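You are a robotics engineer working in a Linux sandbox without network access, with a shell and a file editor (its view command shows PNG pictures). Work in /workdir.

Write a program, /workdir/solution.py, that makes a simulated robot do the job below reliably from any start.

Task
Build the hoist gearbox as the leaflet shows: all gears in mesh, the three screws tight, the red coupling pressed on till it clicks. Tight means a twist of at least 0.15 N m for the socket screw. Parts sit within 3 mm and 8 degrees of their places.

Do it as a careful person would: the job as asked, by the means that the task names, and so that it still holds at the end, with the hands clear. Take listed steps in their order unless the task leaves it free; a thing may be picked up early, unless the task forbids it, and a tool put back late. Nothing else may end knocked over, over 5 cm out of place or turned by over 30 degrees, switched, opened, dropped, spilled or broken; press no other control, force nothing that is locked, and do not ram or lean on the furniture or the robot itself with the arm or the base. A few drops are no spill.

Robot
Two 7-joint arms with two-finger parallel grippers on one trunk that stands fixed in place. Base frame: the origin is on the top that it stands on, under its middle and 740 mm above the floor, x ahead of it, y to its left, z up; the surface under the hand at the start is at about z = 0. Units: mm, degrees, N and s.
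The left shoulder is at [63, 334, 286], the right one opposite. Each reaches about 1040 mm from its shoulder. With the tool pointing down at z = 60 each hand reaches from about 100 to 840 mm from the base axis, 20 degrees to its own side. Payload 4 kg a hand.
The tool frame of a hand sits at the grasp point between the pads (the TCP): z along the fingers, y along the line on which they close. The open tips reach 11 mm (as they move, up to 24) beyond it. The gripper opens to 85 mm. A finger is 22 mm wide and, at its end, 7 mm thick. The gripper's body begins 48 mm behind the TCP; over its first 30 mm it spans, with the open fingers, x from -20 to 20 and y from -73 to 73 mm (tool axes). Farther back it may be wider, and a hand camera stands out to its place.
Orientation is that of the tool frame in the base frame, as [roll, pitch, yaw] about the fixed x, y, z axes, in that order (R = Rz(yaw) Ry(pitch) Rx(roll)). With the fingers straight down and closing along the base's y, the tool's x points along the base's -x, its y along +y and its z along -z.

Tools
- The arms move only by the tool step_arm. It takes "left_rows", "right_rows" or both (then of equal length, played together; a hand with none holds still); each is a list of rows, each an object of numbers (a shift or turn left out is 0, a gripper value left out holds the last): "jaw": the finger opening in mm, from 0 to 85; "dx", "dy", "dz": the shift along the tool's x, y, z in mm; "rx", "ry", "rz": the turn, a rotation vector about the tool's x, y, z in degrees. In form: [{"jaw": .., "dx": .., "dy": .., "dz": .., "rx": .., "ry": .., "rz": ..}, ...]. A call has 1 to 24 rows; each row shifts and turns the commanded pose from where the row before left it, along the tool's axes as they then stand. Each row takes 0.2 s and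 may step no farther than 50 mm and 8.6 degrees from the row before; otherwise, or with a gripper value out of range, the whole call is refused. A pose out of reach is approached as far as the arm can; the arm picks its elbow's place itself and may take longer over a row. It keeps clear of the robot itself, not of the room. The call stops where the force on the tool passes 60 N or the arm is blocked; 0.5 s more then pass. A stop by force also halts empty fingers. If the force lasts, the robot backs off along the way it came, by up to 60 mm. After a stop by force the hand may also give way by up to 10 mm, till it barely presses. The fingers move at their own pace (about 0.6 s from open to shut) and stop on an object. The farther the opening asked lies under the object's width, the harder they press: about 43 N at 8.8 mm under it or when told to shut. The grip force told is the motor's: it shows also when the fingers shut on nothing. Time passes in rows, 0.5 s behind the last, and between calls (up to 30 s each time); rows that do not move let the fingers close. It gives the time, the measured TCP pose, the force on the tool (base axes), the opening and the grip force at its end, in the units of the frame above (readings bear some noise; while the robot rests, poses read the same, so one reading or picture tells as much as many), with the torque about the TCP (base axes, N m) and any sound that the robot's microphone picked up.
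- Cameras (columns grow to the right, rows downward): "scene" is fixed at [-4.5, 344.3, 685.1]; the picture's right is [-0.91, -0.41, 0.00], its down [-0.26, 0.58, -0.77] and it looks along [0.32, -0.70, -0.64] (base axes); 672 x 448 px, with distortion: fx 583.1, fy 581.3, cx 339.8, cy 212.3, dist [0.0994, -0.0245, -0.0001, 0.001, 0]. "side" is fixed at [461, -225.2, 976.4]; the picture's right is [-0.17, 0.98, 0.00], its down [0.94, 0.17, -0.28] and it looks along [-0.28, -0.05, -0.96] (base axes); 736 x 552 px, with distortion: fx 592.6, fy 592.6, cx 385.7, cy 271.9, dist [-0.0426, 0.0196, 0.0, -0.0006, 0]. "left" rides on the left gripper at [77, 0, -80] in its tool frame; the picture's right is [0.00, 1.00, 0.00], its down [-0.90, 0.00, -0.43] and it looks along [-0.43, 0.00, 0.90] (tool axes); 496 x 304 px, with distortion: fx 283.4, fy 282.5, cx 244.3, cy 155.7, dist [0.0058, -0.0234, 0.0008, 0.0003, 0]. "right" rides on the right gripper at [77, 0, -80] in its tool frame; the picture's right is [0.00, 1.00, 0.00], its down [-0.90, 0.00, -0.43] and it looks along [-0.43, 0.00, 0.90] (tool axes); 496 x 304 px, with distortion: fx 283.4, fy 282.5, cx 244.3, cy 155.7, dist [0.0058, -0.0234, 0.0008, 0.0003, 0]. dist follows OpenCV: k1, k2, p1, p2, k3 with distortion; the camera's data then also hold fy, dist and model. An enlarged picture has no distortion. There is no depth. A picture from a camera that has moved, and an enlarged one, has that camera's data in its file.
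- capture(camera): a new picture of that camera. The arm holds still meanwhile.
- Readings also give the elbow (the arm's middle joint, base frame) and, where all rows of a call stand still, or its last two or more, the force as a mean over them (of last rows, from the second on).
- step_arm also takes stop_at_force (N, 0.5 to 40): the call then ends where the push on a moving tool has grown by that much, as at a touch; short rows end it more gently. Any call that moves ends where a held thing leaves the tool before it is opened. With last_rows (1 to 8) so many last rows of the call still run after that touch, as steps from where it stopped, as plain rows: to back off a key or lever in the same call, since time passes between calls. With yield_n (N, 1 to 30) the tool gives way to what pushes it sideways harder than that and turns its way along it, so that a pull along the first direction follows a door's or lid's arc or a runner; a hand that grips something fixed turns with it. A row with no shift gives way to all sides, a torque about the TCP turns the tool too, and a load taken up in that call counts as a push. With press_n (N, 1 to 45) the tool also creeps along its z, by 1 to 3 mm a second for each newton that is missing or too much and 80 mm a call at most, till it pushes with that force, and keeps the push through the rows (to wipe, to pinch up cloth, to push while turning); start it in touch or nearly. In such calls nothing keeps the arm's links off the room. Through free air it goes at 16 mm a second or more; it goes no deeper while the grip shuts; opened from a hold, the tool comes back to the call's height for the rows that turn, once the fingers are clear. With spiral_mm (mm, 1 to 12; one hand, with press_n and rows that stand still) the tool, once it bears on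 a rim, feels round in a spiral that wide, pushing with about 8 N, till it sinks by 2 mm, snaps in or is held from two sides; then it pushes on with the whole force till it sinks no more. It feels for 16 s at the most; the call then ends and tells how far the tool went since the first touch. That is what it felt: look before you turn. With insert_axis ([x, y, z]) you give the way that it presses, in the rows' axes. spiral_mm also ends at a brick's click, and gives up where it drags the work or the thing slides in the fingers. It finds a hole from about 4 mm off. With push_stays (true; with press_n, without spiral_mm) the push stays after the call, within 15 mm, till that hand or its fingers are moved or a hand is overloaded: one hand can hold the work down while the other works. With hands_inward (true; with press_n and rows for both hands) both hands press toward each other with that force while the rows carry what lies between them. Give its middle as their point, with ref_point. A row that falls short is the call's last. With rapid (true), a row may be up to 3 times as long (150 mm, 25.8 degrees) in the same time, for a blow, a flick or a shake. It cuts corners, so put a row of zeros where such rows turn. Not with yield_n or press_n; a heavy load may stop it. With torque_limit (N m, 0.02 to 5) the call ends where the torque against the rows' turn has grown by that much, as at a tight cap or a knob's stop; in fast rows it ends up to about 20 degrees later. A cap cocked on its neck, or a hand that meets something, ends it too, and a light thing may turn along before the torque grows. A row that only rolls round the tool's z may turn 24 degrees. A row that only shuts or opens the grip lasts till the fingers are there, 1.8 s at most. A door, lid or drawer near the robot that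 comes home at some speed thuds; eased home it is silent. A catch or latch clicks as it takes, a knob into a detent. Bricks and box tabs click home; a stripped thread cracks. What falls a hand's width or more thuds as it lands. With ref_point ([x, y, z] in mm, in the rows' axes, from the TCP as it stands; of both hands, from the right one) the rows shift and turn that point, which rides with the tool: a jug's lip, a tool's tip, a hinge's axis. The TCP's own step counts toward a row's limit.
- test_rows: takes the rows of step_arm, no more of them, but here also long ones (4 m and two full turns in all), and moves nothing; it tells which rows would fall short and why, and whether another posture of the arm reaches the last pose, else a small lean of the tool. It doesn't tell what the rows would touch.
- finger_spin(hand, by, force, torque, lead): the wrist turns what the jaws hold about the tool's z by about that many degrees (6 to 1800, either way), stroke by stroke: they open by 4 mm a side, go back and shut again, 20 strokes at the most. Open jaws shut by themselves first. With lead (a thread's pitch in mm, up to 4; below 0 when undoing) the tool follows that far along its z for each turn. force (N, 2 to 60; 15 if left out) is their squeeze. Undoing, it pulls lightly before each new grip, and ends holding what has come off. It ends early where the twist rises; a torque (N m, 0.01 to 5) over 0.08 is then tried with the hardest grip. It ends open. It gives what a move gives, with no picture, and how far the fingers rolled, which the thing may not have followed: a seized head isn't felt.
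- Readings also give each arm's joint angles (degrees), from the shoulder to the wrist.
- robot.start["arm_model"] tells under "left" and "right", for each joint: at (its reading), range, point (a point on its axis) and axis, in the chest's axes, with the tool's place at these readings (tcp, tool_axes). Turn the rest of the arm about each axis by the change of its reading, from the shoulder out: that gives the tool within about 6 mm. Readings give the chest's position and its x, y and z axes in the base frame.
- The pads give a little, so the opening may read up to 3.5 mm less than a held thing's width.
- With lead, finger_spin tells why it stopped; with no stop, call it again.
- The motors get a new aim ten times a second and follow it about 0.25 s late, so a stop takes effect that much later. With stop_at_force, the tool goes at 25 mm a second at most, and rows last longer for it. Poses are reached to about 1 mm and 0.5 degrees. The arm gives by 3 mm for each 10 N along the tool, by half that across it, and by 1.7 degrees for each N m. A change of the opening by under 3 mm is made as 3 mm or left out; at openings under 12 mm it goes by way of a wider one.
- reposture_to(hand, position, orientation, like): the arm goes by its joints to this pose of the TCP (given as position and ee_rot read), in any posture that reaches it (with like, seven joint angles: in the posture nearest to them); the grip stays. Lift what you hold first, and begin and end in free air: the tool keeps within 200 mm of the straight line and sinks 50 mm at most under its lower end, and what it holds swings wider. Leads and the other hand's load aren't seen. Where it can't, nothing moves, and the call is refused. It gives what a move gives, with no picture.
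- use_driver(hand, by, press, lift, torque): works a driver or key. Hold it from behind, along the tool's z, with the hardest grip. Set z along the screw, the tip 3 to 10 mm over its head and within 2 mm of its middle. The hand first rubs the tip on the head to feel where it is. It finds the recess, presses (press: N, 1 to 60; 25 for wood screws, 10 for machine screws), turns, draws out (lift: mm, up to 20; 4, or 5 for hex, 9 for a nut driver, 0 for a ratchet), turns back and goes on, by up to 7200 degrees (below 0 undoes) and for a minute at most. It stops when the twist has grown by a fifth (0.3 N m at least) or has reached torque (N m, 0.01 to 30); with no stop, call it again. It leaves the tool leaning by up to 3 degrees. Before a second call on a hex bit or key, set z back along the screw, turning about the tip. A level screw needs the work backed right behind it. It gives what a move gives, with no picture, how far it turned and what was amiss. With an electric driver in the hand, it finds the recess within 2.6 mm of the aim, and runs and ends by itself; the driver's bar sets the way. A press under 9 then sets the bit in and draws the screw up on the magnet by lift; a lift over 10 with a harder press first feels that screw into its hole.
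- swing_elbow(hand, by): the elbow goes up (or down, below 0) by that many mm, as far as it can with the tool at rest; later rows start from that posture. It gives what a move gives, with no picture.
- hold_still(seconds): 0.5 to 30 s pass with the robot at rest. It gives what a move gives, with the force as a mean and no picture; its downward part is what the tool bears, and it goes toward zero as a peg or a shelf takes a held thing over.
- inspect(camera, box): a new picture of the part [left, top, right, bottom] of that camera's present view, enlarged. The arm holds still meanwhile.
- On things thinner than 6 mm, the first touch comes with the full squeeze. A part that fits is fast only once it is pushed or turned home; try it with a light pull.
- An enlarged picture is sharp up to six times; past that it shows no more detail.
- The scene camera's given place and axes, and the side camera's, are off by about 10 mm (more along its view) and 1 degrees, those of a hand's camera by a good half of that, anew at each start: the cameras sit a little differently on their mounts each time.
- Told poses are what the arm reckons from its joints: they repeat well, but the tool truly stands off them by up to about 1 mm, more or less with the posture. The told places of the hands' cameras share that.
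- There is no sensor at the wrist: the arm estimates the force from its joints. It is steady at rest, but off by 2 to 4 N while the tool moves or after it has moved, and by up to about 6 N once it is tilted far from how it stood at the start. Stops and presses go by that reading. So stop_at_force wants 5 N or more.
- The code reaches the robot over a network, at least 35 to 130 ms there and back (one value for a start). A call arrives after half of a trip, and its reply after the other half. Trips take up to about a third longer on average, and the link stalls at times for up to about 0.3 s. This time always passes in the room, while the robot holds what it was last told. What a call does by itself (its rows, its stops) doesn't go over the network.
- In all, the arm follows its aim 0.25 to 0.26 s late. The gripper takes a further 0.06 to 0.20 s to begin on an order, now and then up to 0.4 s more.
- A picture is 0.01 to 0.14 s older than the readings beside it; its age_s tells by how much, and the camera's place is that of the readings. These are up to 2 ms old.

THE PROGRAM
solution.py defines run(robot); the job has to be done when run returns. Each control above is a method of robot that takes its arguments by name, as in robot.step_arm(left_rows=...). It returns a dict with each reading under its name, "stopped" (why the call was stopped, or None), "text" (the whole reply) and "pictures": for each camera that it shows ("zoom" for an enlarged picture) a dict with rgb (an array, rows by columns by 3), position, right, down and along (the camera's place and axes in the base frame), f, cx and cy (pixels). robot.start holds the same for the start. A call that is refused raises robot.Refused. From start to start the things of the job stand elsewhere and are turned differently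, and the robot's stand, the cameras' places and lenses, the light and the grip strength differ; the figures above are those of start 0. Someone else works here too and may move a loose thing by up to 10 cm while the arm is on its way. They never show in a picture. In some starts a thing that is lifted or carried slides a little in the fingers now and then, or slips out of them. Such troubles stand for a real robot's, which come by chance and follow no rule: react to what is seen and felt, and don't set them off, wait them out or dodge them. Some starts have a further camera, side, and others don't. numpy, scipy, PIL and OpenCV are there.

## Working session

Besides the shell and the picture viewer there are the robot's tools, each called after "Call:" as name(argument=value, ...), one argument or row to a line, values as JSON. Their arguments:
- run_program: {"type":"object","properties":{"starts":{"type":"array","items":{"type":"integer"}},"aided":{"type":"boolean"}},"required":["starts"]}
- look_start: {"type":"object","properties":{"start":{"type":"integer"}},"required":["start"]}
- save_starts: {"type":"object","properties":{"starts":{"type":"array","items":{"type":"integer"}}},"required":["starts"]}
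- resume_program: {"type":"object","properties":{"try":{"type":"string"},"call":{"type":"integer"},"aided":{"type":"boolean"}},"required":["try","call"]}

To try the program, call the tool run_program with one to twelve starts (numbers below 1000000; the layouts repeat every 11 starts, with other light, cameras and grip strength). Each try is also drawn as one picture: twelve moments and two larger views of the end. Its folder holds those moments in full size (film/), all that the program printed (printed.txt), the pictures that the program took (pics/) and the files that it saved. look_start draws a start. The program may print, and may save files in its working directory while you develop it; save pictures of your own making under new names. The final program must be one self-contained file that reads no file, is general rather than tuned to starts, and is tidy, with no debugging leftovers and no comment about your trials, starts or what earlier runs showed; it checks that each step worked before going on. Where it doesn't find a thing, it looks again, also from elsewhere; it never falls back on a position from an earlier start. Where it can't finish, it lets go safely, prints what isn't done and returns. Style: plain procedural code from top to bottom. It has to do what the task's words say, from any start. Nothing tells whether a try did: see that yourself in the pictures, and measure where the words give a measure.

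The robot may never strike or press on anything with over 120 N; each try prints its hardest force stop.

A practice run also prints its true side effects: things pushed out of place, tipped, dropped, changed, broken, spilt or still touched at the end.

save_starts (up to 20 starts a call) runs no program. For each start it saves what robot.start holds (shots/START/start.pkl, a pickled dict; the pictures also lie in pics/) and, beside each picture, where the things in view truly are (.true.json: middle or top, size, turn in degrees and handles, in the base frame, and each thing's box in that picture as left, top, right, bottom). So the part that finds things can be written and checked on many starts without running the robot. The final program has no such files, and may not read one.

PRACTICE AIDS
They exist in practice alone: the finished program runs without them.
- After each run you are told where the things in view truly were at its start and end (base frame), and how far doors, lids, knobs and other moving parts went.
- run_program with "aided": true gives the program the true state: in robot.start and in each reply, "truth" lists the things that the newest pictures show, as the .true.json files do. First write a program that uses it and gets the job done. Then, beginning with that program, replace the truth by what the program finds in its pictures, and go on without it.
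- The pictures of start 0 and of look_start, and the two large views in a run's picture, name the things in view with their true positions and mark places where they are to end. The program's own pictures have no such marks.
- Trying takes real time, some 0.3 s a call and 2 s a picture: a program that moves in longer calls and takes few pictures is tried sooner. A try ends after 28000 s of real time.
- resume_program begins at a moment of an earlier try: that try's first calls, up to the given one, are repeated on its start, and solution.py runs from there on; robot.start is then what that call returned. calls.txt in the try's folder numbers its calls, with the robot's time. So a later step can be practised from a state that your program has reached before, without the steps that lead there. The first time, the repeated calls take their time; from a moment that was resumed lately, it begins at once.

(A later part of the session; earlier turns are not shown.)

Call:
run_program(
  starts=[1093,2094,3095,4096,5097,6098,7099,8100,9101,10102,11103,12104],
)

```text
start 1093: the program ran to its end; ended at 1205 s after 576 calls; force stops 0; side effects: none; picture: runs/046_start1093/film.png
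truly, at the start (base frame, mm): bronze bush middle [182.0, -167.0, 8.0], turned -115.0 degrees; bronze bush middle [158.0, -299.0, 8.0], turned -71.0 degrees; bronze bush middle [252.0, -332.0, 8.0], turned -69.0 degrees; bronze bush middle [259.0, -395.0, 8.0], turned -102.0 degrees; planet gear middle [83.0, -121.0, 8.0], turned -54.0 degrees; planet gear middle [212.0, -243.0, 8.0], turned -83.0 degrees; planet gear middle [204.0, -389.0, 8.0], turned -62.0 degrees; sun gear shaft middle [207.0, -499.0, 38.0], turned -78.0 degrees; ring gear middle [386.0, -459.0, 9.0], turned -94.0 degrees; gearbox cover middle [384.0, -280.0, 27.0], turned -30.0 degrees; socket screw middle [395.0, -35.0, 22.0], turned -90.0 degrees; socket screw middle [395.0, -75.0, 22.0], turned -90.0 degrees; socket screw middle [395.0, -115.0, 22.0], turned -90.0 degrees; drive coupling middle [150.0, -469.0, 15.0], turned -119.0 degrees; leaflet middle [584.0, -215.0, 133.0], turned -90.0 degrees; hex key middle [455.0, -75.0, 13.0], turned -90.0 degrees
truly, at the end (base frame, mm): bronze bush middle [255.0, -90.0, 24.0], turned -97.0 degrees; bronze bush middle [238.0, -119.0, 24.0], turned -41.0 degrees; bronze bush middle [238.0, -61.0, 24.0], turned 11.0 degrees; bronze bush middle [289.0, -90.0, 24.0], turned -69.0 degrees; planet gear middle [239.0, -61.0, 24.0], turned -64.0 degrees; planet gear middle [289.0, -90.0, 24.0], turned -64.0 degrees; planet gear middle [238.0, -119.0, 24.0], turned 8.0 degrees; sun gear shaft middle [255.0, -90.0, 54.0], turned 18.0 degrees; ring gear middle [255.0, -90.0, 25.0], turned -14.0 degrees; gearbox cover middle [243.0, -90.0, 43.0], turned -90.0 degrees; socket screw middle [297.0, -18.0, 28.0], turned -88.0 degrees; socket screw middle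 [172.0, -90.0, 28.0], turned 13.0 degrees; socket screw middle [296.0, -162.0, 28.0], turned 163.0 degrees; drive coupling middle [255.0, -90.0, 91.0], turned 1.0 degrees; leaflet middle [584.0, -215.0, 133.0], turned -90.0 degrees; hex key middle [455.0, -75.0, 13.0], turned -90.0 degrees
The gearbox is built.
1302 46

start 2094: the program ran to its end; ended at 2993 s after 1026 calls; force stops 0; side effects: none; picture: runs/046_start2094/film.png
truly, at the start (base frame, mm): bronze bush middle [182.0, -167.0, 8.0], turned -115.0 degrees; bronze bush middle [158.0, -299.0, 8.0], turned -71.0 degrees; bronze bush middle [252.0, -332.0, 8.0], turned -69.0 degrees; bronze bush middle [259.0, -395.0, 8.0], turned -102.0 degrees; planet gear middle [83.0, -121.0, 8.0], turned -54.0 degrees; planet gear middle [212.0, -243.0, 8.0], turned -83.0 degrees; planet gear middle [204.0, -389.0, 8.0], turned -62.0 degrees; sun gear shaft middle [207.0, -499.0, 38.0], turned -78.0 degrees; ring gear middle [386.0, -459.0, 9.0], turned -94.0 degrees; gearbox cover middle [384.0, -280.0, 27.0], turned -30.0 degrees; socket screw middle [395.0, -35.0, 22.0], turned -90.0 degrees; socket screw middle [395.0, -75.0, 22.0], turned -90.0 degrees; socket screw middle [395.0, -115.0, 22.0], turned -90.0 degrees; drive coupling middle [150.0, -469.0, 15.0], turned -119.0 degrees; hex key middle [455.0, -75.0, 13.0], turned -90.0 degrees; leaflet middle [584.0, -215.0, 133.0], turned -90.0 degrees
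truly, at the end (base frame, mm): bronze bush middle [255.0, -90.0, 24.0], turned -105.0 degrees; bronze bush middle [238.0, -119.0, 24.0], turned -41.0 degrees; bronze bush middle [238.0, -60.0, 24.0], turned 0.0 degrees; bronze bush middle [289.0, -90.0, 24.0], turned -40.0 degrees; planet gear middle [289.0, -90.0, 24.0], turned -89.0 degrees; planet gear middle [235.0, -71.0, 34.0], turned -53.0 degrees; planet gear middle [204.0, -389.0, 8.0], turned -62.0 degrees; sun gear shaft middle [207.0, -499.0, 38.0], turned -78.0 degrees; ring gear middle [256.0, -90.0, 25.0], turned -58.0 degrees; gearbox cover middle [384.0, -280.0, 27.0], turned -30.0 degrees; socket screw middle [395.0, -35.0, 22.0], turned -90.0 degrees; socket screw middle [395.0, -75.0, 22.0], turned -90.0 degrees; socket screw middle [395.0, -115.0, 22.0], turned -90.0 degrees; drive coupling middle [150.0, -469.0, 15.0], turned -119.0 degrees; leaflet middle [584.0, -215.0, 133.0], turned -90.0 degrees; hex key middle [455.0, -75.0, 13.0], turned -90.0 degrees
Stopped: a planet was not found. Not fitted: planet, sun, cover, screw, coupling
3357 1329

start 3095: the program ran to its end; ended at 1507 s after 713 calls; force stops 0; side effects: none; picture: runs/046_start3095/film.png
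truly, at the start (base frame, mm): bronze bush middle [182.0, -167.0, 8.0], turned -115.0 degrees; bronze bush middle [158.0, -299.0, 8.0], turned -71.0 degrees; bronze bush middle [252.0, -332.0, 8.0], turned -69.0 degrees; bronze bush middle [259.0, -395.0, 8.0], turned -102.0 degrees; planet gear middle [83.0, -121.0, 8.0], turned -54.0 degrees; planet gear middle [212.0, -243.0, 8.0], turned -83.0 degrees; planet gear middle [204.0, -389.0, 8.0], turned -62.0 degrees; sun gear shaft middle [207.0, -499.0, 38.0], turned -78.0 degrees; ring gear middle [386.0, -459.0, 9.0], turned -94.0 degrees; gearbox cover middle [384.0, -280.0, 27.0], turned -30.0 degrees; socket screw middle [395.0, -35.0, 22.0], turned -90.0 degrees; socket screw middle [395.0, -75.0, 22.0], turned -90.0 degrees; socket screw middle [395.0, -115.0, 22.0], turned -90.0 degrees; drive coupling middle [150.0, -469.0, 15.0], turned -119.0 degrees; hex key middle [455.0, -75.0, 13.0], turned -90.0 degrees; leaflet middle [584.0, -215.0, 133.0], turned -90.0 degrees
truly, at the end (base frame, mm): bronze bush middle [255.0, -90.0, 24.0], turned -77.0 degrees; bronze bush middle [238.0, -119.0, 24.0], turned -41.0 degrees; bronze bush middle [238.0, -61.0, 24.0], turned 10.0 degrees; bronze bush middle [289.0, -90.0, 24.0], turned -40.0 degrees; planet gear middle [289.0, -90.0, 24.0], turned -86.0 degrees; planet gear middle [238.0, -61.0, 24.0], turned -63.0 degrees; planet gear middle [238.0, -119.0, 24.0], turned 9.0 degrees; sun gear shaft middle [255.0, -90.0, 54.0], turned 18.0 degrees; ring gear middle [256.0, -90.0, 25.0], turned -14.0 degrees; gearbox cover middle [243.0, -91.0, 43.0], turned -90.0 degrees; socket screw middle [296.0, -18.0, 28.0], turned -112.0 degrees; socket screw middle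 [172.0, -90.0, 28.0], turned 21.0 degrees; socket screw middle [296.0, -162.0, 28.0], turned 160.0 degrees; drive coupling middle [255.0, -90.0, 91.0], turned 1.0 degrees; leaflet middle [584.0, -215.0, 133.0], turned -90.0 degrees; hex key middle [455.0, -75.0, 13.0], turned -90.0 degrees
The gearbox is built.
1697 117

start 4096: the program ran to its end; ended at 1293 s after 633 calls; force stops 0; side effects: none; picture: runs/046_start4096/film.png
truly, at the start (base frame, mm): bronze bush middle [182.0, -167.0, 8.0], turned -115.0 degrees; bronze bush middle [158.0, -299.0, 8.0], turned -71.0 degrees; bronze bush middle [252.0, -332.0, 8.0], turned -69.0 degrees; bronze bush middle [259.0, -395.0, 8.0], turned -102.0 degrees; planet gear middle [83.0, -121.0, 8.0], turned -54.0 degrees; planet gear middle [212.0, -243.0, 8.0], turned -83.0 degrees; planet gear middle [204.0, -389.0, 8.0], turned -62.0 degrees; sun gear shaft middle [207.0, -499.0, 38.0], turned -78.0 degrees; ring gear middle [386.0, -459.0, 9.0], turned -94.0 degrees; gearbox cover middle [384.0, -280.0, 27.0], turned -30.0 degrees; socket screw middle [395.0, -35.0, 22.0], turned -90.0 degrees; socket screw middle [395.0, -75.0, 22.0], turned -90.0 degrees; socket screw middle [395.0, -115.0, 22.0], turned -90.0 degrees; drive coupling middle [150.0, -469.0, 15.0], turned -119.0 degrees; leaflet middle [584.0, -215.0, 133.0], turned -90.0 degrees; hex key middle [455.0, -75.0, 13.0], turned -90.0 degrees
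truly, at the end (base frame, mm): bronze bush middle [255.0, -90.0, 24.0], turned -95.0 degrees; bronze bush middle [238.0, -119.0, 24.0], turned -41.0 degrees; bronze bush middle [238.0, -60.0, 24.0], turned 1.0 degrees; bronze bush middle [289.0, -90.0, 24.0], turned -41.0 degrees; planet gear middle [289.0, -90.0, 24.0], turned -87.0 degrees; planet gear middle [239.0, -60.0, 24.0], turned -64.0 degrees; planet gear middle [238.0, -119.0, 24.0], turned 8.0 degrees; sun gear shaft middle [255.0, -90.0, 54.0], turned 18.0 degrees; ring gear middle [256.0, -90.0, 25.0], turned -14.0 degrees; gearbox cover middle [244.0, -90.0, 43.0], turned -90.0 degrees; socket screw middle [297.0, -18.0, 28.0], turned -107.0 degrees; socket screw middle [172.0, -90.0, 28.0], turned 31.0 degrees; socket screw middle [297.0, -162.0, 28.0], turned 159.0 degrees; drive coupling middle [256.0, -90.0, 91.0], turned 0.0 degrees; leaflet middle [584.0, -215.0, 133.0], turned -90.0 degrees; hex key middle [455.0, -75.0, 13.0], turned -90.0 degrees
The gearbox is built.
1345 69

start 5097: the program ran to its end; ended at 1141 s after 558 calls; force stops 0; side effects: none; picture: runs/046_start5097/film.png
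truly, at the start (base frame, mm): bronze bush middle [182.0, -167.0, 8.0], turned -115.0 degrees; bronze bush middle [158.0, -299.0, 8.0], turned -71.0 degrees; bronze bush middle [252.0, -332.0, 8.0], turned -69.0 degrees; bronze bush middle [259.0, -395.0, 8.0], turned -102.0 degrees; planet gear middle [83.0, -121.0, 8.0], turned -54.0 degrees; planet gear middle [212.0, -243.0, 8.0], turned -83.0 degrees; planet gear middle [204.0, -389.0, 8.0], turned -62.0 degrees; sun gear shaft middle [207.0, -499.0, 38.0], turned -78.0 degrees; ring gear middle [386.0, -459.0, 9.0], turned -94.0 degrees; gearbox cover middle [384.0, -280.0, 27.0], turned -30.0 degrees; socket screw middle [395.0, -35.0, 22.0], turned -90.0 degrees; socket screw middle [395.0, -75.0, 22.0], turned -90.0 degrees; socket screw middle [395.0, -115.0, 22.0], turned -90.0 degrees; drive coupling middle [150.0, -469.0, 15.0], turned -119.0 degrees; hex key middle [455.0, -75.0, 13.0], turned -90.0 degrees; leaflet middle [584.0, -215.0, 133.0], turned -90.0 degrees
truly, at the end (base frame, mm): bronze bush middle [255.0, -90.0, 24.0], turned -96.0 degrees; bronze bush middle [238.0, -119.0, 24.0], turned -41.0 degrees; bronze bush middle [238.0, -61.0, 24.0], turned -1.0 degrees; bronze bush middle [289.0, -90.0, 24.0], turned -30.0 degrees; planet gear middle [289.0, -90.0, 24.0], turned -88.0 degrees; planet gear middle [238.0, -61.0, 24.0], turned -64.0 degrees; planet gear middle [238.0, -119.0, 24.0], turned 8.0 degrees; sun gear shaft middle [255.0, -90.0, 54.0], turned 19.0 degrees; ring gear middle [256.0, -90.0, 25.0], turned -14.0 degrees; gearbox cover middle [243.0, -90.0, 43.0], turned -91.0 degrees; socket screw middle [296.0, -18.0, 28.0], turned -91.0 degrees; socket screw middle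 [172.0, -90.0, 28.0], turned 126.0 degrees; socket screw middle [296.0, -162.0, 28.0], turned 161.0 degrees; drive coupling middle [255.0, -89.0, 91.0], turned 0.0 degrees; leaflet middle [584.0, -215.0, 133.0], turned -90.0 degrees; hex key middle [455.0, -75.0, 13.0], turned -90.0 degrees
The gearbox is built.
1195 46

start 6098: the program ran to its end; ended at 1362 s after 665 calls; force stops 0; side effects: none; picture: runs/046_start6098/film.png
truly, at the start (base frame, mm): bronze bush middle [182.0, -167.0, 8.0], turned -115.0 degrees; bronze bush middle [158.0, -299.0, 8.0], turned -71.0 degrees; bronze bush middle [252.0, -332.0, 8.0], turned -69.0 degrees; bronze bush middle [259.0, -395.0, 8.0], turned -102.0 degrees; planet gear middle [83.0, -121.0, 8.0], turned -54.0 degrees; planet gear middle [212.0, -243.0, 8.0], turned -83.0 degrees; planet gear middle [204.0, -389.0, 8.0], turned -62.0 degrees; sun gear shaft middle [207.0, -499.0, 38.0], turned -78.0 degrees; ring gear middle [386.0, -459.0, 9.0], turned -94.0 degrees; gearbox cover middle [384.0, -280.0, 27.0], turned -30.0 degrees; socket screw middle [395.0, -35.0, 22.0], turned -90.0 degrees; socket screw middle [395.0, -75.0, 22.0], turned -90.0 degrees; socket screw middle [395.0, -115.0, 22.0], turned -90.0 degrees; drive coupling middle [150.0, -469.0, 15.0], turned -119.0 degrees; leaflet middle [584.0, -215.0, 133.0], turned -90.0 degrees; hex key middle [455.0, -75.0, 13.0], turned -90.0 degrees
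truly, at the end (base frame, mm): bronze bush middle [255.0, -90.0, 24.0], turned -96.0 degrees; bronze bush middle [238.0, -119.0, 24.0], turned -41.0 degrees; bronze bush middle [238.0, -61.0, 24.0], turned 10.0 degrees; bronze bush middle [289.0, -90.0, 24.0], turned -41.0 degrees; planet gear middle [289.0, -90.0, 24.0], turned -87.0 degrees; planet gear middle [239.0, -61.0, 24.0], turned -62.0 degrees; planet gear middle [239.0, -119.0, 24.0], turned 9.0 degrees; sun gear shaft middle [255.0, -90.0, 54.0], turned 19.0 degrees; ring gear middle [255.0, -90.0, 25.0], turned -14.0 degrees; gearbox cover middle [244.0, -90.0, 43.0], turned -90.0 degrees; socket screw middle [296.0, -18.0, 28.0], turned -116.0 degrees; socket screw middle [172.0, -90.0, 28.0], turned 5.0 degrees; socket screw middle [296.0, -162.0, 28.0], turned 170.0 degrees; drive coupling middle [255.0, -90.0, 91.0], turned 0.0 degrees; leaflet middle [584.0, -215.0, 133.0], turned -90.0 degrees; hex key middle [455.0, -75.0, 13.0], turned -90.0 degrees
The gearbox is built.
1488 49

start 7099: the program ran to its end; ended at 1202 s after 598 calls; force stops 0; side effects: none; picture: runs/046_start7099/film.png
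truly, at the start (base frame, mm): bronze bush middle [182.0, -167.0, 8.0], turned -115.0 degrees; bronze bush middle [158.0, -299.0, 8.0], turned -71.0 degrees; bronze bush middle [252.0, -332.0, 8.0], turned -69.0 degrees; bronze bush middle [259.0, -395.0, 8.0], turned -102.0 degrees; planet gear middle [83.0, -121.0, 8.0], turned -54.0 degrees; planet gear middle [212.0, -243.0, 8.0], turned -83.0 degrees; planet gear middle [204.0, -389.0, 8.0], turned -62.0 degrees; sun gear shaft middle [207.0, -499.0, 38.0], turned -78.0 degrees; ring gear middle [386.0, -459.0, 9.0], turned -94.0 degrees; gearbox cover middle [384.0, -280.0, 27.0], turned -30.0 degrees; socket screw middle [395.0, -35.0, 22.0], turned -90.0 degrees; socket screw middle [395.0, -75.0, 22.0], turned -90.0 degrees; socket screw middle [395.0, -115.0, 22.0], turned -90.0 degrees; drive coupling middle [150.0, -469.0, 15.0], turned -119.0 degrees; leaflet middle [584.0, -215.0, 133.0], turned -90.0 degrees; hex key middle [455.0, -75.0, 13.0], turned -90.0 degrees
truly, at the end (base frame, mm): bronze bush middle [289.0, -90.0, 24.0], turned -47.0 degrees; bronze bush middle [238.0, -119.0, 24.0], turned -42.0 degrees; bronze bush middle [238.0, -61.0, 24.0], turned -1.0 degrees; bronze bush middle [255.0, -90.0, 24.0], turned -40.0 degrees; planet gear middle [289.0, -90.0, 24.0], turned -86.0 degrees; planet gear middle [238.0, -60.0, 24.0], turned -38.0 degrees; planet gear middle [238.0, -119.0, 24.0], turned 10.0 degrees; sun gear shaft middle [255.0, -90.0, 54.0], turned 15.0 degrees; ring gear middle [256.0, -90.0, 25.0], turned -14.0 degrees; gearbox cover middle [243.0, -90.0, 43.0], turned -90.0 degrees; socket screw middle [297.0, -18.0, 28.0], turned -91.0 degrees; socket screw middle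 [172.0, -90.0, 28.0], turned 27.0 degrees; socket screw middle [297.0, -162.0, 28.0], turned 157.0 degrees; drive coupling middle [255.0, -90.0, 91.0], turned 0.0 degrees; leaflet middle [584.0, -215.0, 133.0], turned -90.0 degrees; hex key middle [455.0, -75.0, 13.0], turned -90.0 degrees
The gearbox is built.
1286 66

start 8100: the program ran to its end; ended at 1168 s after 572 calls; force stops 0; side effects: none; picture: runs/046_start8100/film.png
truly, at the start (base frame, mm): bronze bush middle [182.0, -167.0, 8.0], turned -115.0 degrees; bronze bush middle [158.0, -299.0, 8.0], turned -71.0 degrees; bronze bush middle [252.0, -332.0, 8.0], turned -69.0 degrees; bronze bush middle [259.0, -395.0, 8.0], turned -102.0 degrees; planet gear middle [83.0, -121.0, 8.0], turned -54.0 degrees; planet gear middle [212.0, -243.0, 8.0], turned -83.0 degrees; planet gear middle [204.0, -389.0, 8.0], turned -62.0 degrees; sun gear shaft middle [207.0, -499.0, 38.0], turned -78.0 degrees; ring gear middle [386.0, -459.0, 9.0], turned -94.0 degrees; gearbox cover middle [384.0, -280.0, 27.0], turned -30.0 degrees; socket screw middle [395.0, -35.0, 22.0], turned -90.0 degrees; socket screw middle [395.0, -75.0, 22.0], turned -90.0 degrees; socket screw middle [395.0, -115.0, 22.0], turned -90.0 degrees; drive coupling middle [150.0, -469.0, 15.0], turned -119.0 degrees; hex key middle [455.0, -75.0, 13.0], turned -90.0 degrees; thrust washer middle [420.0, 145.0, 12.0], turned -90.0 degrees
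truly, at the end (base frame, mm): bronze bush middle [289.0, -90.0, 24.0], turned -95.0 degrees; bronze bush middle [238.0, -119.0, 24.0], turned -41.0 degrees; bronze bush middle [238.0, -61.0, 24.0], turned -1.0 degrees; bronze bush middle [255.0, -90.0, 24.0], turned -40.0 degrees; planet gear middle [289.0, -90.0, 24.0], turned -87.0 degrees; planet gear middle [238.0, -60.0, 24.0], turned -63.0 degrees; planet gear middle [239.0, -119.0, 24.0], turned 9.0 degrees; sun gear shaft middle [255.0, -90.0, 54.0], turned 18.0 degrees; ring gear middle [255.0, -90.0, 25.0], turned -14.0 degrees; gearbox cover middle [243.0, -90.0, 43.0], turned -90.0 degrees; socket screw middle [297.0, -18.0, 28.0], turned -95.0 degrees; socket screw middle [172.0, -90.0, 28.0], turned 5.0 degrees; socket screw middle [296.0, -162.0, 28.0], turned 160.0 degrees; drive coupling middle [255.0, -90.0, 91.0], turned 1.0 degrees; leaflet middle [584.0, -215.0, 133.0], turned -90.0 degrees; hex key middle [455.0, -75.0, 13.0], turned -90.0 degrees
The gearbox is built.
1306 47

start 9101: the program ran to its end; ended at 1806 s after 860 calls; force stops 0; side effects: none; picture: runs/046_start9101/film.png
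truly, at the start (base frame, mm): bronze bush middle [182.0, -167.0, 8.0], turned -115.0 degrees; bronze bush middle [158.0, -299.0, 8.0], turned -71.0 degrees; bronze bush middle [252.0, -332.0, 8.0], turned -69.0 degrees; bronze bush middle [259.0, -395.0, 8.0], turned -102.0 degrees; planet gear middle [83.0, -121.0, 8.0], turned -54.0 degrees; planet gear middle [212.0, -243.0, 8.0], turned -83.0 degrees; planet gear middle [204.0, -389.0, 8.0], turned -62.0 degrees; sun gear shaft middle [207.0, -499.0, 38.0], turned -78.0 degrees; ring gear middle [386.0, -459.0, 9.0], turned -94.0 degrees; gearbox cover middle [384.0, -280.0, 27.0], turned -30.0 degrees; socket screw middle [395.0, -35.0, 22.0], turned -90.0 degrees; socket screw middle [395.0, -75.0, 22.0], turned -90.0 degrees; socket screw middle [395.0, -115.0, 22.0], turned -90.0 degrees; drive coupling middle [150.0, -469.0, 15.0], turned -119.0 degrees; leaflet middle [584.0, -215.0, 133.0], turned -90.0 degrees; hex key middle [455.0, -75.0, 13.0], turned -90.0 degrees
truly, at the end (base frame, mm): bronze bush middle [255.0, -90.0, 24.0], turned -85.0 degrees; bronze bush middle [238.0, -119.0, 24.0], turned -97.0 degrees; bronze bush middle [238.0, -61.0, 24.0], turned 7.0 degrees; bronze bush middle [289.0, -90.0, 24.0], turned -40.0 degrees; planet gear middle [289.0, -90.0, 24.0], turned -87.0 degrees; planet gear middle [238.0, -60.0, 24.0], turned -111.0 degrees; planet gear middle [239.0, -119.0, 24.0], turned 10.0 degrees; sun gear shaft middle [255.0, -90.0, 54.0], turned 18.0 degrees; ring gear middle [255.0, -90.0, 25.0], turned -14.0 degrees; gearbox cover middle [244.0, -90.0, 43.0], turned -90.0 degrees; socket screw middle [297.0, -18.0, 28.0], turned -87.0 degrees; socket screw middle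 [172.0, -90.0, 28.0], turned 4.0 degrees; socket screw middle [297.0, -162.0, 28.0], turned -174.0 degrees; drive coupling middle [255.0, -89.0, 91.0], turned -119.0 degrees; leaflet middle [584.0, -215.0, 133.0], turned -90.0 degrees; hex key middle [455.0, -75.0, 13.0], turned -90.0 degrees
The gearbox is built.
1962 264

start 10102: the program ran to its end; ended at 3388 s after 1061 calls; force stops 0; side effects: gb planet2 on the floor; picture: runs/046_start10102/film.png
truly, at the start (base frame, mm): bronze bush middle [182.0, -167.0, 8.0], turned -115.0 degrees; bronze bush middle [158.0, -299.0, 8.0], turned -71.0 degrees; bronze bush middle [252.0, -332.0, 8.0], turned -69.0 degrees; bronze bush middle [259.0, -395.0, 8.0], turned -102.0 degrees; planet gear middle [83.0, -121.0, 8.0], turned -54.0 degrees; planet gear middle [212.0, -243.0, 8.0], turned -83.0 degrees; planet gear middle [204.0, -389.0, 8.0], turned -62.0 degrees; sun gear shaft middle [207.0, -499.0, 38.0], turned -78.0 degrees; ring gear middle [386.0, -459.0, 9.0], turned -94.0 degrees; gearbox cover middle [384.0, -280.0, 27.0], turned -30.0 degrees; socket screw middle [395.0, -35.0, 22.0], turned -90.0 degrees; socket screw middle [395.0, -75.0, 22.0], turned -90.0 degrees; socket screw middle [395.0, -115.0, 22.0], turned -90.0 degrees; drive coupling middle [150.0, -469.0, 15.0], turned -119.0 degrees; hex key middle [455.0, -75.0, 13.0], turned -90.0 degrees; thrust washer middle [420.0, 145.0, 12.0], turned -90.0 degrees
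truly, at the end (base frame, mm): bronze bush middle [289.0, -90.0, 24.0], turned -56.0 degrees; bronze bush middle [238.0, -119.0, 24.0], turned -41.0 degrees; bronze bush middle [238.0, -61.0, 24.0], turned -4.0 degrees; bronze bush middle [255.0, -90.0, 24.0], turned -39.0 degrees; planet gear middle [289.0, -90.0, 24.0], turned -88.0 degrees; planet gear middle [238.0, -61.0, 24.0], turned -41.0 degrees; planet gear middle [-1782.0, -1173.0, -732.0], turned -2.0 degrees; sun gear shaft middle [207.0, -499.0, 38.0], turned -78.0 degrees; ring gear middle [256.0, -90.0, 25.0], turned -14.0 degrees; gearbox cover middle [384.0, -280.0, 27.0], turned -30.0 degrees; socket screw middle [395.0, -35.0, 22.0], turned -90.0 degrees; socket screw middle [395.0, -75.0, 22.0], turned -90.0 degrees; socket screw middle [395.0, -115.0, 22.0], turned -90.0 degrees; drive coupling middle [150.0, -469.0, 15.0], turned -119.0 degrees; leaflet middle [584.0, -215.0, 133.0], turned -90.0 degrees; hex key middle [455.0, -75.0, 13.0], turned -90.0 degrees
solution.py:559: RuntimeWarning: divide by zero encountered in divide
  limits = np.sort((np.array([[low + 0.05], [high - 0.05]]) - outline[:, 2]) / rays[:, 2], 0).clip(0, 1)
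Stopped: a planet was not found. Not fitted: planet, sun, cover, screw, coupling
3880 1638

start 11103: the program ran to its end; ended at 1412 s after 676 calls; force stops 0; side effects: none; picture: runs/046_start11103/film.png
truly, at the start (base frame, mm): bronze bush middle [182.0, -167.0, 8.0], turned -115.0 degrees; bronze bush middle [158.0, -299.0, 8.0], turned -71.0 degrees; bronze bush middle [252.0, -332.0, 8.0], turned -69.0 degrees; bronze bush middle [259.0, -395.0, 8.0], turned -102.0 degrees; planet gear middle [83.0, -121.0, 8.0], turned -54.0 degrees; planet gear middle [212.0, -243.0, 8.0], turned -83.0 degrees; planet gear middle [204.0, -389.0, 8.0], turned -62.0 degrees; sun gear shaft middle [207.0, -499.0, 38.0], turned -78.0 degrees; ring gear middle [386.0, -459.0, 9.0], turned -94.0 degrees; gearbox cover middle [384.0, -280.0, 27.0], turned -30.0 degrees; socket screw middle [395.0, -35.0, 22.0], turned -90.0 degrees; socket screw middle [395.0, -75.0, 22.0], turned -90.0 degrees; socket screw middle [395.0, -115.0, 22.0], turned -90.0 degrees; drive coupling middle [150.0, -469.0, 15.0], turned -119.0 degrees; hex key middle [455.0, -75.0, 13.0], turned -90.0 degrees; thrust washer middle [420.0, 145.0, 12.0], turned -90.0 degrees
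truly, at the end (base frame, mm): bronze bush middle [289.0, -90.0, 24.0], turned -53.0 degrees; bronze bush middle [238.0, -119.0, 24.0], turned -40.0 degrees; bronze bush middle [238.0, -61.0, 24.0], turned 8.0 degrees; bronze bush middle [255.0, -90.0, 24.0], turned -38.0 degrees; planet gear middle [289.0, -90.0, 24.0], turned -88.0 degrees; planet gear middle [238.0, -60.0, 24.0], turned -64.0 degrees; planet gear middle [238.0, -119.0, 24.0], turned -16.0 degrees; ring gear middle [256.0, -90.0, 25.0], turned -14.0 degrees; gearbox cover middle [244.0, -89.0, 43.0], turned -90.0 degrees; socket screw middle [297.0, -18.0, 28.0], turned -107.0 degrees; socket screw middle [172.0, -90.0, 28.0], turned -7.0 degrees; socket screw middle [297.0, -162.0, 28.0], turned 158.0 degrees; drive coupling middle [255.0, -90.0, 91.0], turned 0.0 degrees; leaflet middle [584.0, -215.0, 133.0], turned -90.0 degrees; hex key middle [455.0, -75.0, 13.0], turned -90.0 degrees; brake disc middle [390.0, 530.0, 10.0], turned -70.0 degrees
The gearbox is built.
1603 208

start 12104: the program ran to its end; ended at 1546 s after 763 calls; force stops 0; side effects: none; picture: runs/046_start12104/film.png
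truly, at the start (base frame, mm): bronze bush middle [182.0, -167.0, 8.0], turned -115.0 degrees; bronze bush middle [158.0, -299.0, 8.0], turned -71.0 degrees; bronze bush middle [252.0, -332.0, 8.0], turned -69.0 degrees; bronze bush middle [259.0, -395.0, 8.0], turned -102.0 degrees; planet gear middle [83.0, -121.0, 8.0], turned -54.0 degrees; planet gear middle [212.0, -243.0, 8.0], turned -83.0 degrees; planet gear middle [204.0, -389.0, 8.0], turned -62.0 degrees; sun gear shaft middle [207.0, -499.0, 38.0], turned -78.0 degrees; ring gear middle [386.0, -459.0, 9.0], turned -94.0 degrees; gearbox cover middle [384.0, -280.0, 27.0], turned -30.0 degrees; socket screw middle [395.0, -35.0, 22.0], turned -90.0 degrees; socket screw middle [395.0, -75.0, 22.0], turned -90.0 degrees; socket screw middle [395.0, -115.0, 22.0], turned -90.0 degrees; drive coupling middle [150.0, -469.0, 15.0], turned -119.0 degrees; leaflet middle [584.0, -215.0, 133.0], turned -90.0 degrees; hex key middle [455.0, -75.0, 13.0], turned -90.0 degrees
truly, at the end (base frame, mm): bronze bush middle [255.0, -90.0, 24.0], turned -56.0 degrees; bronze bush middle [238.0, -119.0, 24.0], turned -11.0 degrees; bronze bush middle [238.0, -61.0, 24.0], turned -8.0 degrees; bronze bush middle [289.0, -90.0, 24.0], turned -41.0 degrees; planet gear middle [289.0, -90.0, 24.0], turned -77.0 degrees; planet gear middle [238.0, -60.0, 24.0], turned -52.0 degrees; planet gear middle [239.0, -119.0, 24.0], turned -5.0 degrees; sun gear shaft middle [255.0, -89.0, 54.0], turned 6.0 degrees; ring gear middle [256.0, -89.0, 25.0], turned -19.0 degrees; gearbox cover middle [244.0, -90.0, 43.0], turned -90.0 degrees; socket screw middle [296.0, -18.0, 28.0], turned -90.0 degrees; socket screw middle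 [172.0, -90.0, 28.0], turned -12.0 degrees; socket screw middle [297.0, -162.0, 28.0], turned 154.0 degrees; drive coupling middle [256.0, -89.0, 91.0], turned 1.0 degrees; leaflet middle [584.0, -215.0, 133.0], turned -90.0 degrees; hex key middle [455.0, -75.0, 13.0], turned -90.0 degrees
The gearbox is built.
1627 130
```

```bash
cd /workdir; for s in 5097 9101 6098 12104; do echo == $s; grep "twists\|CHECKPOINT screw\|seated screw\|DROPPED screw" runs/046_start$s/log.txt | cut -c1-110; done; p(){ awk -v a=$2 -v b=$3 '{n=$1; gsub(/[#\[]/,"",n); if (n+0>=a && n+0<=b) print}' runs/046_start$1/full.txt | sed 's/ j\[[^]]*\]//' | cut -c1-130; }; n=$(grep "CHECKPOINT screw2" runs/046_start5097/log.txt | awk '{print $NF}'); p 5097 $((n-42)) $n
```

```text
== 5097
[372 t588] seated screw 85 0.86 [ 0.19 -0.27  6.61] [-0.02  0.01 -3.2 ]
[383 t652] seated screw 86 0.82 [ 0.07 -0.11  2.66] [-0.03 -0.03 -3.2 ]
[393 t709] seated screw 87 0.91 [ 0.04 -0.04 -0.83] [-0.04  0.03 -3.2 ]
[406 t720] twists -0.05 [0.17 0.14 0.24 0.09 0.32 0.44 0.57 0.48 0.36 0.41]
[407 t721] CHECKPOINT screw1 call 407
[431 t763] seated screw 90 0.86 [0.6  1.29 7.1 ] [  0.1  -0.  117.5]
[442 t832] seated screw 91 0.91 [-0.04 -0.08  3.53] [  0.07   0.   117.5 ]
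[453 t899] seated screw 92 0.96 [ 0.03  0.07 -0.02] [  0.08  -0.02 117.5 ]
[466 t911] twists 0.82 [0.21 0.16 0.24 0.26 0.26 0.15 0.25 0.23 0.26 0.2 ]
[467 t912] CHECKPOINT screw2 call 467
[488 t941] seated screw 95 0.84 [-0.87 -0.06  8.04] [  -0.02   -0.07 -113.2 ]
[499 t1007] seated screw 96 0.86 [-0.04  0.    3.3 ] [  -0.01   -0.13 -113.2 ]
[510 t1073] seated screw 97 0.93 [0.24 0.01 0.68] [  -0.02   -0.05 -113.2 ]
[523 t1085] twists 0.14 [-0.14  0.03  0.37  0.45  0.42  0.22  0.24  0.2   0.16  0.09]
[524 t1086] CHECKPOINT screw3 call 524
== 9101
[560 t953] seated screw 159 0.92 [-0.14  0.18  7.57] [ 0.09 -0.05 -4.  ]
[571 t1022] seated screw 160 0.97 [-0.1   0.14  2.85] [ 0.03 -0.1  -4.  ]
[582 t1087] seated screw 161 0.93 [ 0.21 -0.27  0.33] [ 0.06 -0.05 -4.  ]
[595 t1100] twists 0.16 [ 0.01 -0.   -0.05  0.14  0.45  0.45  0.41  0.34  0.31  0.26]
[596 t1101] CHECKPOINT screw1 call 596
[644 t1202] seated screw 173 0.95 [0.23 0.54 7.99] [  0.17  -0.01 125.58]
[655 t1269] seated screw 174 0.97 [-0.07 -0.16  2.55] [  0.16   0.01 125.58]
[665 t1325] seated screw 175 0.90 [0.01 0.01 0.24] [  0.11   0.04 125.58]
[678 t1337] twists 0.17 [ 0.28  0.26  0.25  0.15 -0.04 -0.02 -0.06 -0.1  -0.15 -0.  ]
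[679 t1339] CHECKPOINT screw2 call 679
[699 t1369] seated screw 178 0.87 [-0.67 -0.08  7.97] [   0.03   -0.13 -113.7 ]
[710 t1435] seated screw 179 0.92 [0.08 0.01 2.83] [   0.02   -0.14 -113.7 ]
[721 t1496] seated screw 180 0.91 [0.07 0.01 0.59] [   0.02   -0.14 -113.7 ]
[734 t1509] twists -0.07 [ 0.38  0.32  0.29  0.13  0.14  0.05  0.03 -0.11 -0.13  0.19]
[735 t1510] CHECKPOINT screw3 call 735
== 6098
[397 t659] seated screw 85 0.86 [-0.14  0.22  7.31] [ 0.01  0.02 -3.8 ]
[408 t725] seated screw 86 0.89 [ 0.09 -0.14  3.06] [ 0.04 -0.02 -3.8 ]
[419 t790] seated screw 87 0.97 [-0.01  0.02 -0.26] [-0.03 -0.01 -3.8 ]
[432 t803] twists 0.31 [ 0.17  0.1   0.06  0.04 -0.   -0.09 -0.16 -0.09 -0.2   0.08]
[437 t821] seated screw 88 0.95 [ 0.03 -0.03 -0.23] [-0.02  0.02 -3.8 ]
[450 t834] twists 0.24 [ 0.2   0.09  0.11  0.01  0.   -0.16 -0.18 -0.21 -0.26  0.02]
[455 t852] seated screw 89 0.95 [ 0.01  0.   -0.19] [-0.02  0.01 -3.8 ]
[468 t865] twists 0.14 [ 0.27  0.25  0.16  0.04  0.12 -0.02  0.   -0.06 -0.14 -0.06]
[469 t866] CHECKPOINT screw1 call 469
[486 t891] seated screw 92 0.93 [0.11 0.23 7.18] [  0.05   0.05 115.8 ]
[497 t957] seated screw 93 0.92 [-0.01 -0.    2.88] [  0.02  -0.04 115.8 ]
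[508 t1021] seated screw 94 0.92 [ 0.13  0.28 -0.26] [  0.01  -0.01 115.8 ]
[521 t1034] twists 0.33 [ 0.13  0.16  0.01  0.08 -0.02 -0.03 -0.09 -0.08  0.04  0.32]
[526 t1052] seated screw 95 0.91 [-0.03 -0.07 -0.27] [  0.05  -0.02 115.8 ]
[539 t1065] twists 0.28 [ 0.19  0.14  0.16  0.09 -0.04 -0.04 -0.09 -0.17 -0.09  0.24]
[544 t1082] seated screw 96 0.91 [ 0.08  0.16 -0.08] [  0.04  -0.01 115.8 ]
[557 t1096] twists 0.39 [ 0.22  0.16 -0.01  0.07 -0.04 -0.03 -0.16 -0.15 -0.21  0.08]
[562 t1114] seated screw 97 0.93 [-0.09 -0.18  0.  ] [  0.06  -0.   115.8 ]
[575 t1127] twists 0.17 [ 0.28  0.21  0.23  0.27  0.17  0.04 -0.02 -0.03 -0.12  0.04]
[576 t1128] CHECKPOINT screw2 call 576
[595 t1158] seated screw 100 0.93 [0.01 0.   7.58] [  -0.02   -0.04 -113.9 ]
[606 t1225] seated screw 101 0.83 [-0.2  -0.01  3.45] [  -0.09   -0.01 -113.9 ]
[617 t1291] seated screw 102 0.91 [-0.12 -0.    0.46] [   0.02   -0.1  -113.9 ]
[630 t1304] twists 0.16 [0.22 0.29 0.28 0.33 0.26 0.16 0.14 0.16 0.04 0.04]
[631 t1305] CHECKPOINT screw3 call 631
== 12104
[562 t959] seated screw 153 0.90 [ 0.24 -0.34  7.44] [ 0.01 -0.05 -3.7 ]
[573 t1025] seated screw 154 0.93 [-0.04  0.07  2.45] [ 0.05 -0.03 -3.7 ]
[583 t1082] seated screw 155 0.93 [ 0.11 -0.16  0.27] [ 0.02 -0.08 -3.7 ]
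[596 t1095] twists 0.25 [-0.03 -0.01 -0.22 -0.15  0.27  0.47  0.38  0.43  0.3   0.18]
[597 t1096] CHECKPOINT screw1 call 597
[643 t1186] seated screw 167 0.95 [0.16 0.34 7.59] [ 0.07  0.01 96.42]
[654 t1252] seated screw 168 0.91 [-0.01 -0.01  2.54] [ 0.13 -0.08 96.42]
[664 t1311] seated screw 169 0.90 [0.03 0.06 0.04] [ 0.07  0.01 96.42]
[677 t1323] twists 0.07 [0.39 0.62 0.5  0.48 0.33 0.35 0.36 0.37 0.08 0.13]
[678 t1324] CHECKPOINT screw2 call 678
[696 t1352] seated screw 172 0.82 [-0.1  -0.01  7.37] [  -0.06   -0.02 -113.9 ]
[707 t1421] seated screw 173 0.89 [0.28 0.01 2.47] [  -0.06    0.03 -113.9 ]
[717 t1478] seated screw 174 0.92 [-0.45 -0.03  0.28] [  -0.01   -0.09 -113.9 ]
[730 t1490] twists -0.02 [ 0.03 -0.09 -0.13  0.3   0.45  0.46  0.34  0.48  0.23  0.22]
[731 t1491] CHECKPOINT screw3 call 731
   #425 [164.5, -93.3, 73.5] [179.7, 0.4, -179.3] F[-0.7, -2.2, 0.1] T[0.09, 0.06, 0.15] o12.8 g45.8 {'stop_at_force': 8} stopped 
[425 t754] push 8 True [172.04 -92.34  31.87] [-0.7, -2.2, 0.1]
   #426 [165.5, -90.9, 67.1] [179.6, -0.1, 179.8] F[2.1, 1.2, 5.1] T[0.35, -0.04, 0.11] o12.1 g46.2 {'press_n': 7} 
[426 t758] wiggle 2.00 [172.69 -89.98  25.4 ] [2.1, 1.2, 5.1]
   #427 [165.4, -91.0, 67.1] [179.4, 0.0, 179.5] F[0.9, 0.4, -0.2] T[0.37, -0.03, 0.22] o12.1 g46.1 {'stop_at_force': 8} stopped i
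[427 t759] push 8 True [172.67 -89.97  25.42] [0.9, 0.4, -0.2]
   #428 [165.4, -90.9, 67.1] [179.5, 0.0, 179.3] F[0.5, 0.4, 0.2] T[0.51, -0.06, 0.05] o12.1 g45.6 {'stop_at_force': 8} stopped in
[428 t760] push 8 True [172.67 -89.97  25.42] [0.5, 0.4, 0.2]
   #429 [165.8, -87.9, 67.2] [-179.7, -0.1, 157.5] F[-0.9, 2.9, 1.1] T[0.42, -0.19, 0.09] o11.5 g45.7  
   #430 [165.8, -87.8, 67.2] [-179.8, -0.2, 157.4] F[-1.0, -1.2, -1.3] T[0.21, -0.28, 0.08] o17.6 g0.0  
[431 t763] seated screw 90 0.86 [0.6  1.29 7.1 ] [  0.1  -0.  117.5]
   #432 [165.7, -89.8, 64.4] [-179.4, 0.2, 156.4] F[-1.0, -0.7, 0.7] T[0.12, -0.09, 0.29] o17.6 g0.1  
   #433 [165.5, -87.7, 64.9] [-179.7, -0.1, 156.7] F[1.1, 2.1, 1.7] T[0.06, 0.21, 0.27] o12.8 g45.8 {'rapid': True} 
   #434 [165.9, -87.8, 63.5] [-179.6, -0.3, 156.6] F[0.2, 1.2, -0.7] T[0.34, 0.21, 0.36] o12.8 g45.4 {'rapid': True} 
   #435 [165.8, -87.7, 63.8] [-179.5, -0.1, 156.6] F[-0.6, 0.7, 2.2] T[0.28, -0.13, 0.25] o11.5 g46.2 {'rapid': True} 
   #436 [165.0, -87.7, 62.6] [-179.5, -0.3, 156.6] F[-1.9, 1.3, -0.9] T[0.58, -0.16, 0.3] o12.8 g46.4 {'rapid': True} 
   #437 [165.0, -87.7, 62.1] [-179.5, -0.4, 156.6] F[-1.1, 2.1, -0.9] T[0.35, 0.18, 0.04] o13.1 g45.3 {'rapid': True} 
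   #438 [165.8, -87.7, 62.1] [-179.5, -0.2, 156.6] F[-2.6, 2.7, -1.1] T[0.49, -0.07, 0.31] o13.1 g45.6 {'rapid': True} 
   #439 [165.3, -87.9, 61.4] [-179.6, 0.0, 156.8] F[-1.7, 1.5, -1.6] T[0.36, 0.01, 0.27] o13.1 g46.4 {'rapid': True} 
   #440 [165.6, -87.8, 60.7] [-179.6, -0.4, 156.7] F[-3.0, 2.8, -0.4] T[0.19, -0.22, 0.25] o12.8 g46.0 {'rapid': True} 
   #441 [165.6, -87.7, 60.8] [-179.6, -0.4, 156.8] F[-1.8, -2.0, 0.8] T[0.43, -0.32, 0.14] o17.6 g0.0  
[442 t832] seated screw 91 0.91 [-0.04 -0.08  3.53] [  0.07   0.   117.5 ]
   #443 [165.4, -89.8, 60.8] [-179.3, 0.0, 156.3] F[-0.6, -0.2, -0.1] T[-0.08, -0.21, 0.17] o17.6 g0.1  
   #444 [165.3, -87.5, 61.7] [-179.7, 0.0, 156.6] F[-1.2, 1.8, 2.6] T[0.47, 0.15, 0.22] o11.2 g45.7 {'rapid': True} 
   #445 [165.6, -87.7, 60.4] [-179.6, -0.4, 156.8] F[-0.7, 2.6, -1.9] T[0.25, 0.01, 0.17] o12.4 g45.6 {'rapid': True} 
   #446 [165.1, -87.8, 59.8] [-179.7, -0.1, 156.7] F[-0.1, 3.9, -0.9] T[0.26, 0.23, 0.23] o13.1 g45.9 {'rapid': True} 
   #447 [165.5, -88.1, 59.8] [-179.8, -0.1, 156.7] F[-1.1, 0.3, 0.8] T[0.6, -0.22, 0.28] o12.8 g46.2 {'rapid': True} 
   #448 [165.1, -87.8, 58.6] [-179.7, -0.4, 156.8] F[-2.4, 3.2, -1.5] T[0.19, -0.2, 0.26] o12.8 g46.3 {'rapid': True} 
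   #449 [165.1, -87.8, 58.5] [-179.6, -0.5, 156.6] F[-1.6, 2.0, -1.9] T[0.49, 0.02, 0.31] o12.8 g46.1 {'rapid': True} 
   #450 [165.2, -87.7, 57.3] [-179.7, -0.4, 156.9] F[-2.3, 1.9, -0.8] T[0.65, -0.14, 0.32] o13.1 g45.7 {'rapid': True} 
   #451 [165.0, -87.6, 57.6] [-179.5, -0.4, 157.0] F[-1.7, 2.7, -0.5] T[0.37, -0.02, 0.28] o12.8 g45.7 {'rapid': True} 
   #452 [165.0, -87.6, 57.5] [-179.5, -0.4, 157.1] F[-0.8, -0.3, -1.1] T[0.15, -0.21, 0.37] o16.7 g0.0  
[453 t899] seated screw 92 0.96 [ 0.03  0.07 -0.02] [  0.08  -0.02 117.5 ]
   #454 [166.4, -95.5, 58.4] [-179.7, -0.2, -155.7] F[0.3, -0.3, 1.3] T[0.13, -0.01, 0.22] o16.7 g0.2  
   #455 [165.2, -93.5, 58.9] [-179.9, -0.5, -155.6] F[-0.9, 3.0, 2.2] T[0.15, 0.04, 0.17] o11.5 g45.6  
   #456 [164.9, -93.0, 58.9] [-179.9, -0.4, -160.2] F[-2.2, 0.8, 2.0] T[0.24, -0.15, 0.24] o11.5 g46.2  
   #457 [164.6, -92.5, 59.0] [-179.9, -0.3, -165.1] F[-2.5, 1.2, 2.8] T[0.33, -0.15, 0.2] o11.5 g46.4  
   #458 [164.5, -92.1, 59.0] [-179.9, -0.3, -169.8] F[-1.2, 1.7, 2.7] T[0.22, 0.05, 0.3] o11.5 g45.6  
   #459 [164.3, -91.2, 58.9] [-179.8, -0.2, -174.5] F[-1.9, 1.2, 1.4] T[0.41, -0.12, 0.29] o11.5 g45.9  
   #460 [164.5, -90.5, 58.8] [-179.8, -0.2, -179.3] F[-2.1, 0.9, 2.1] T[0.36, -0.05, 0.29] o11.5 g45.9  
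   #461 [164.2, -90.1, 58.9] [-179.9, -0.2, 175.6] F[-1.8, 1.3, 2.5] T[0.41, -0.09, 0.25] o11.5 g46.0  
   #462 [164.5, -89.4, 59.1] [-179.6, -0.3, 171.0] F[-1.2, 1.8, 1.8] T[0.23, 0.12, 0.33] o11.5 g46.1  
   #463 [164.5, -88.8, 59.0] [-179.7, -0.2, 166.2] F[-2.6, 2.0, 2.3] T[0.37, -0.03, 0.29] o11.5 g46.1  
   #464 [164.7, -88.2, 59.0] [-179.7, -0.1, 161.4] F[-0.9, 0.1, 2.8] T[0.62, 0.27, 0.34] o11.5 g46.0  
   #465 [165.1, -87.5, 59.0] [-179.8, -0.2, 156.7] F[-0.9, 1.3, 1.5] T[0.21, -0.07, 0.16] o11.5 g45.9  
   #466 [165.1, -87.6, 58.9] [-179.8, -0.2, 156.7] F[-0.2, -1.8, -1.5] T[0.22, -0.03, 0.22] o17.6 g0.1  
[466 t911] twists 0.82 [0.21 0.16 0.24 0.26 0.26 0.15 0.25 0.23 0.26 0.2 ]
   #467 [166.6, -89.3, 93.0] [-179.4, -0.1, 156.3] F[0.1, -1.2, -2.3] T[0.35, 0.09, 0.1] o17.6 g0.1  
[467 t912] CHECKPOINT screw2 call 467
```

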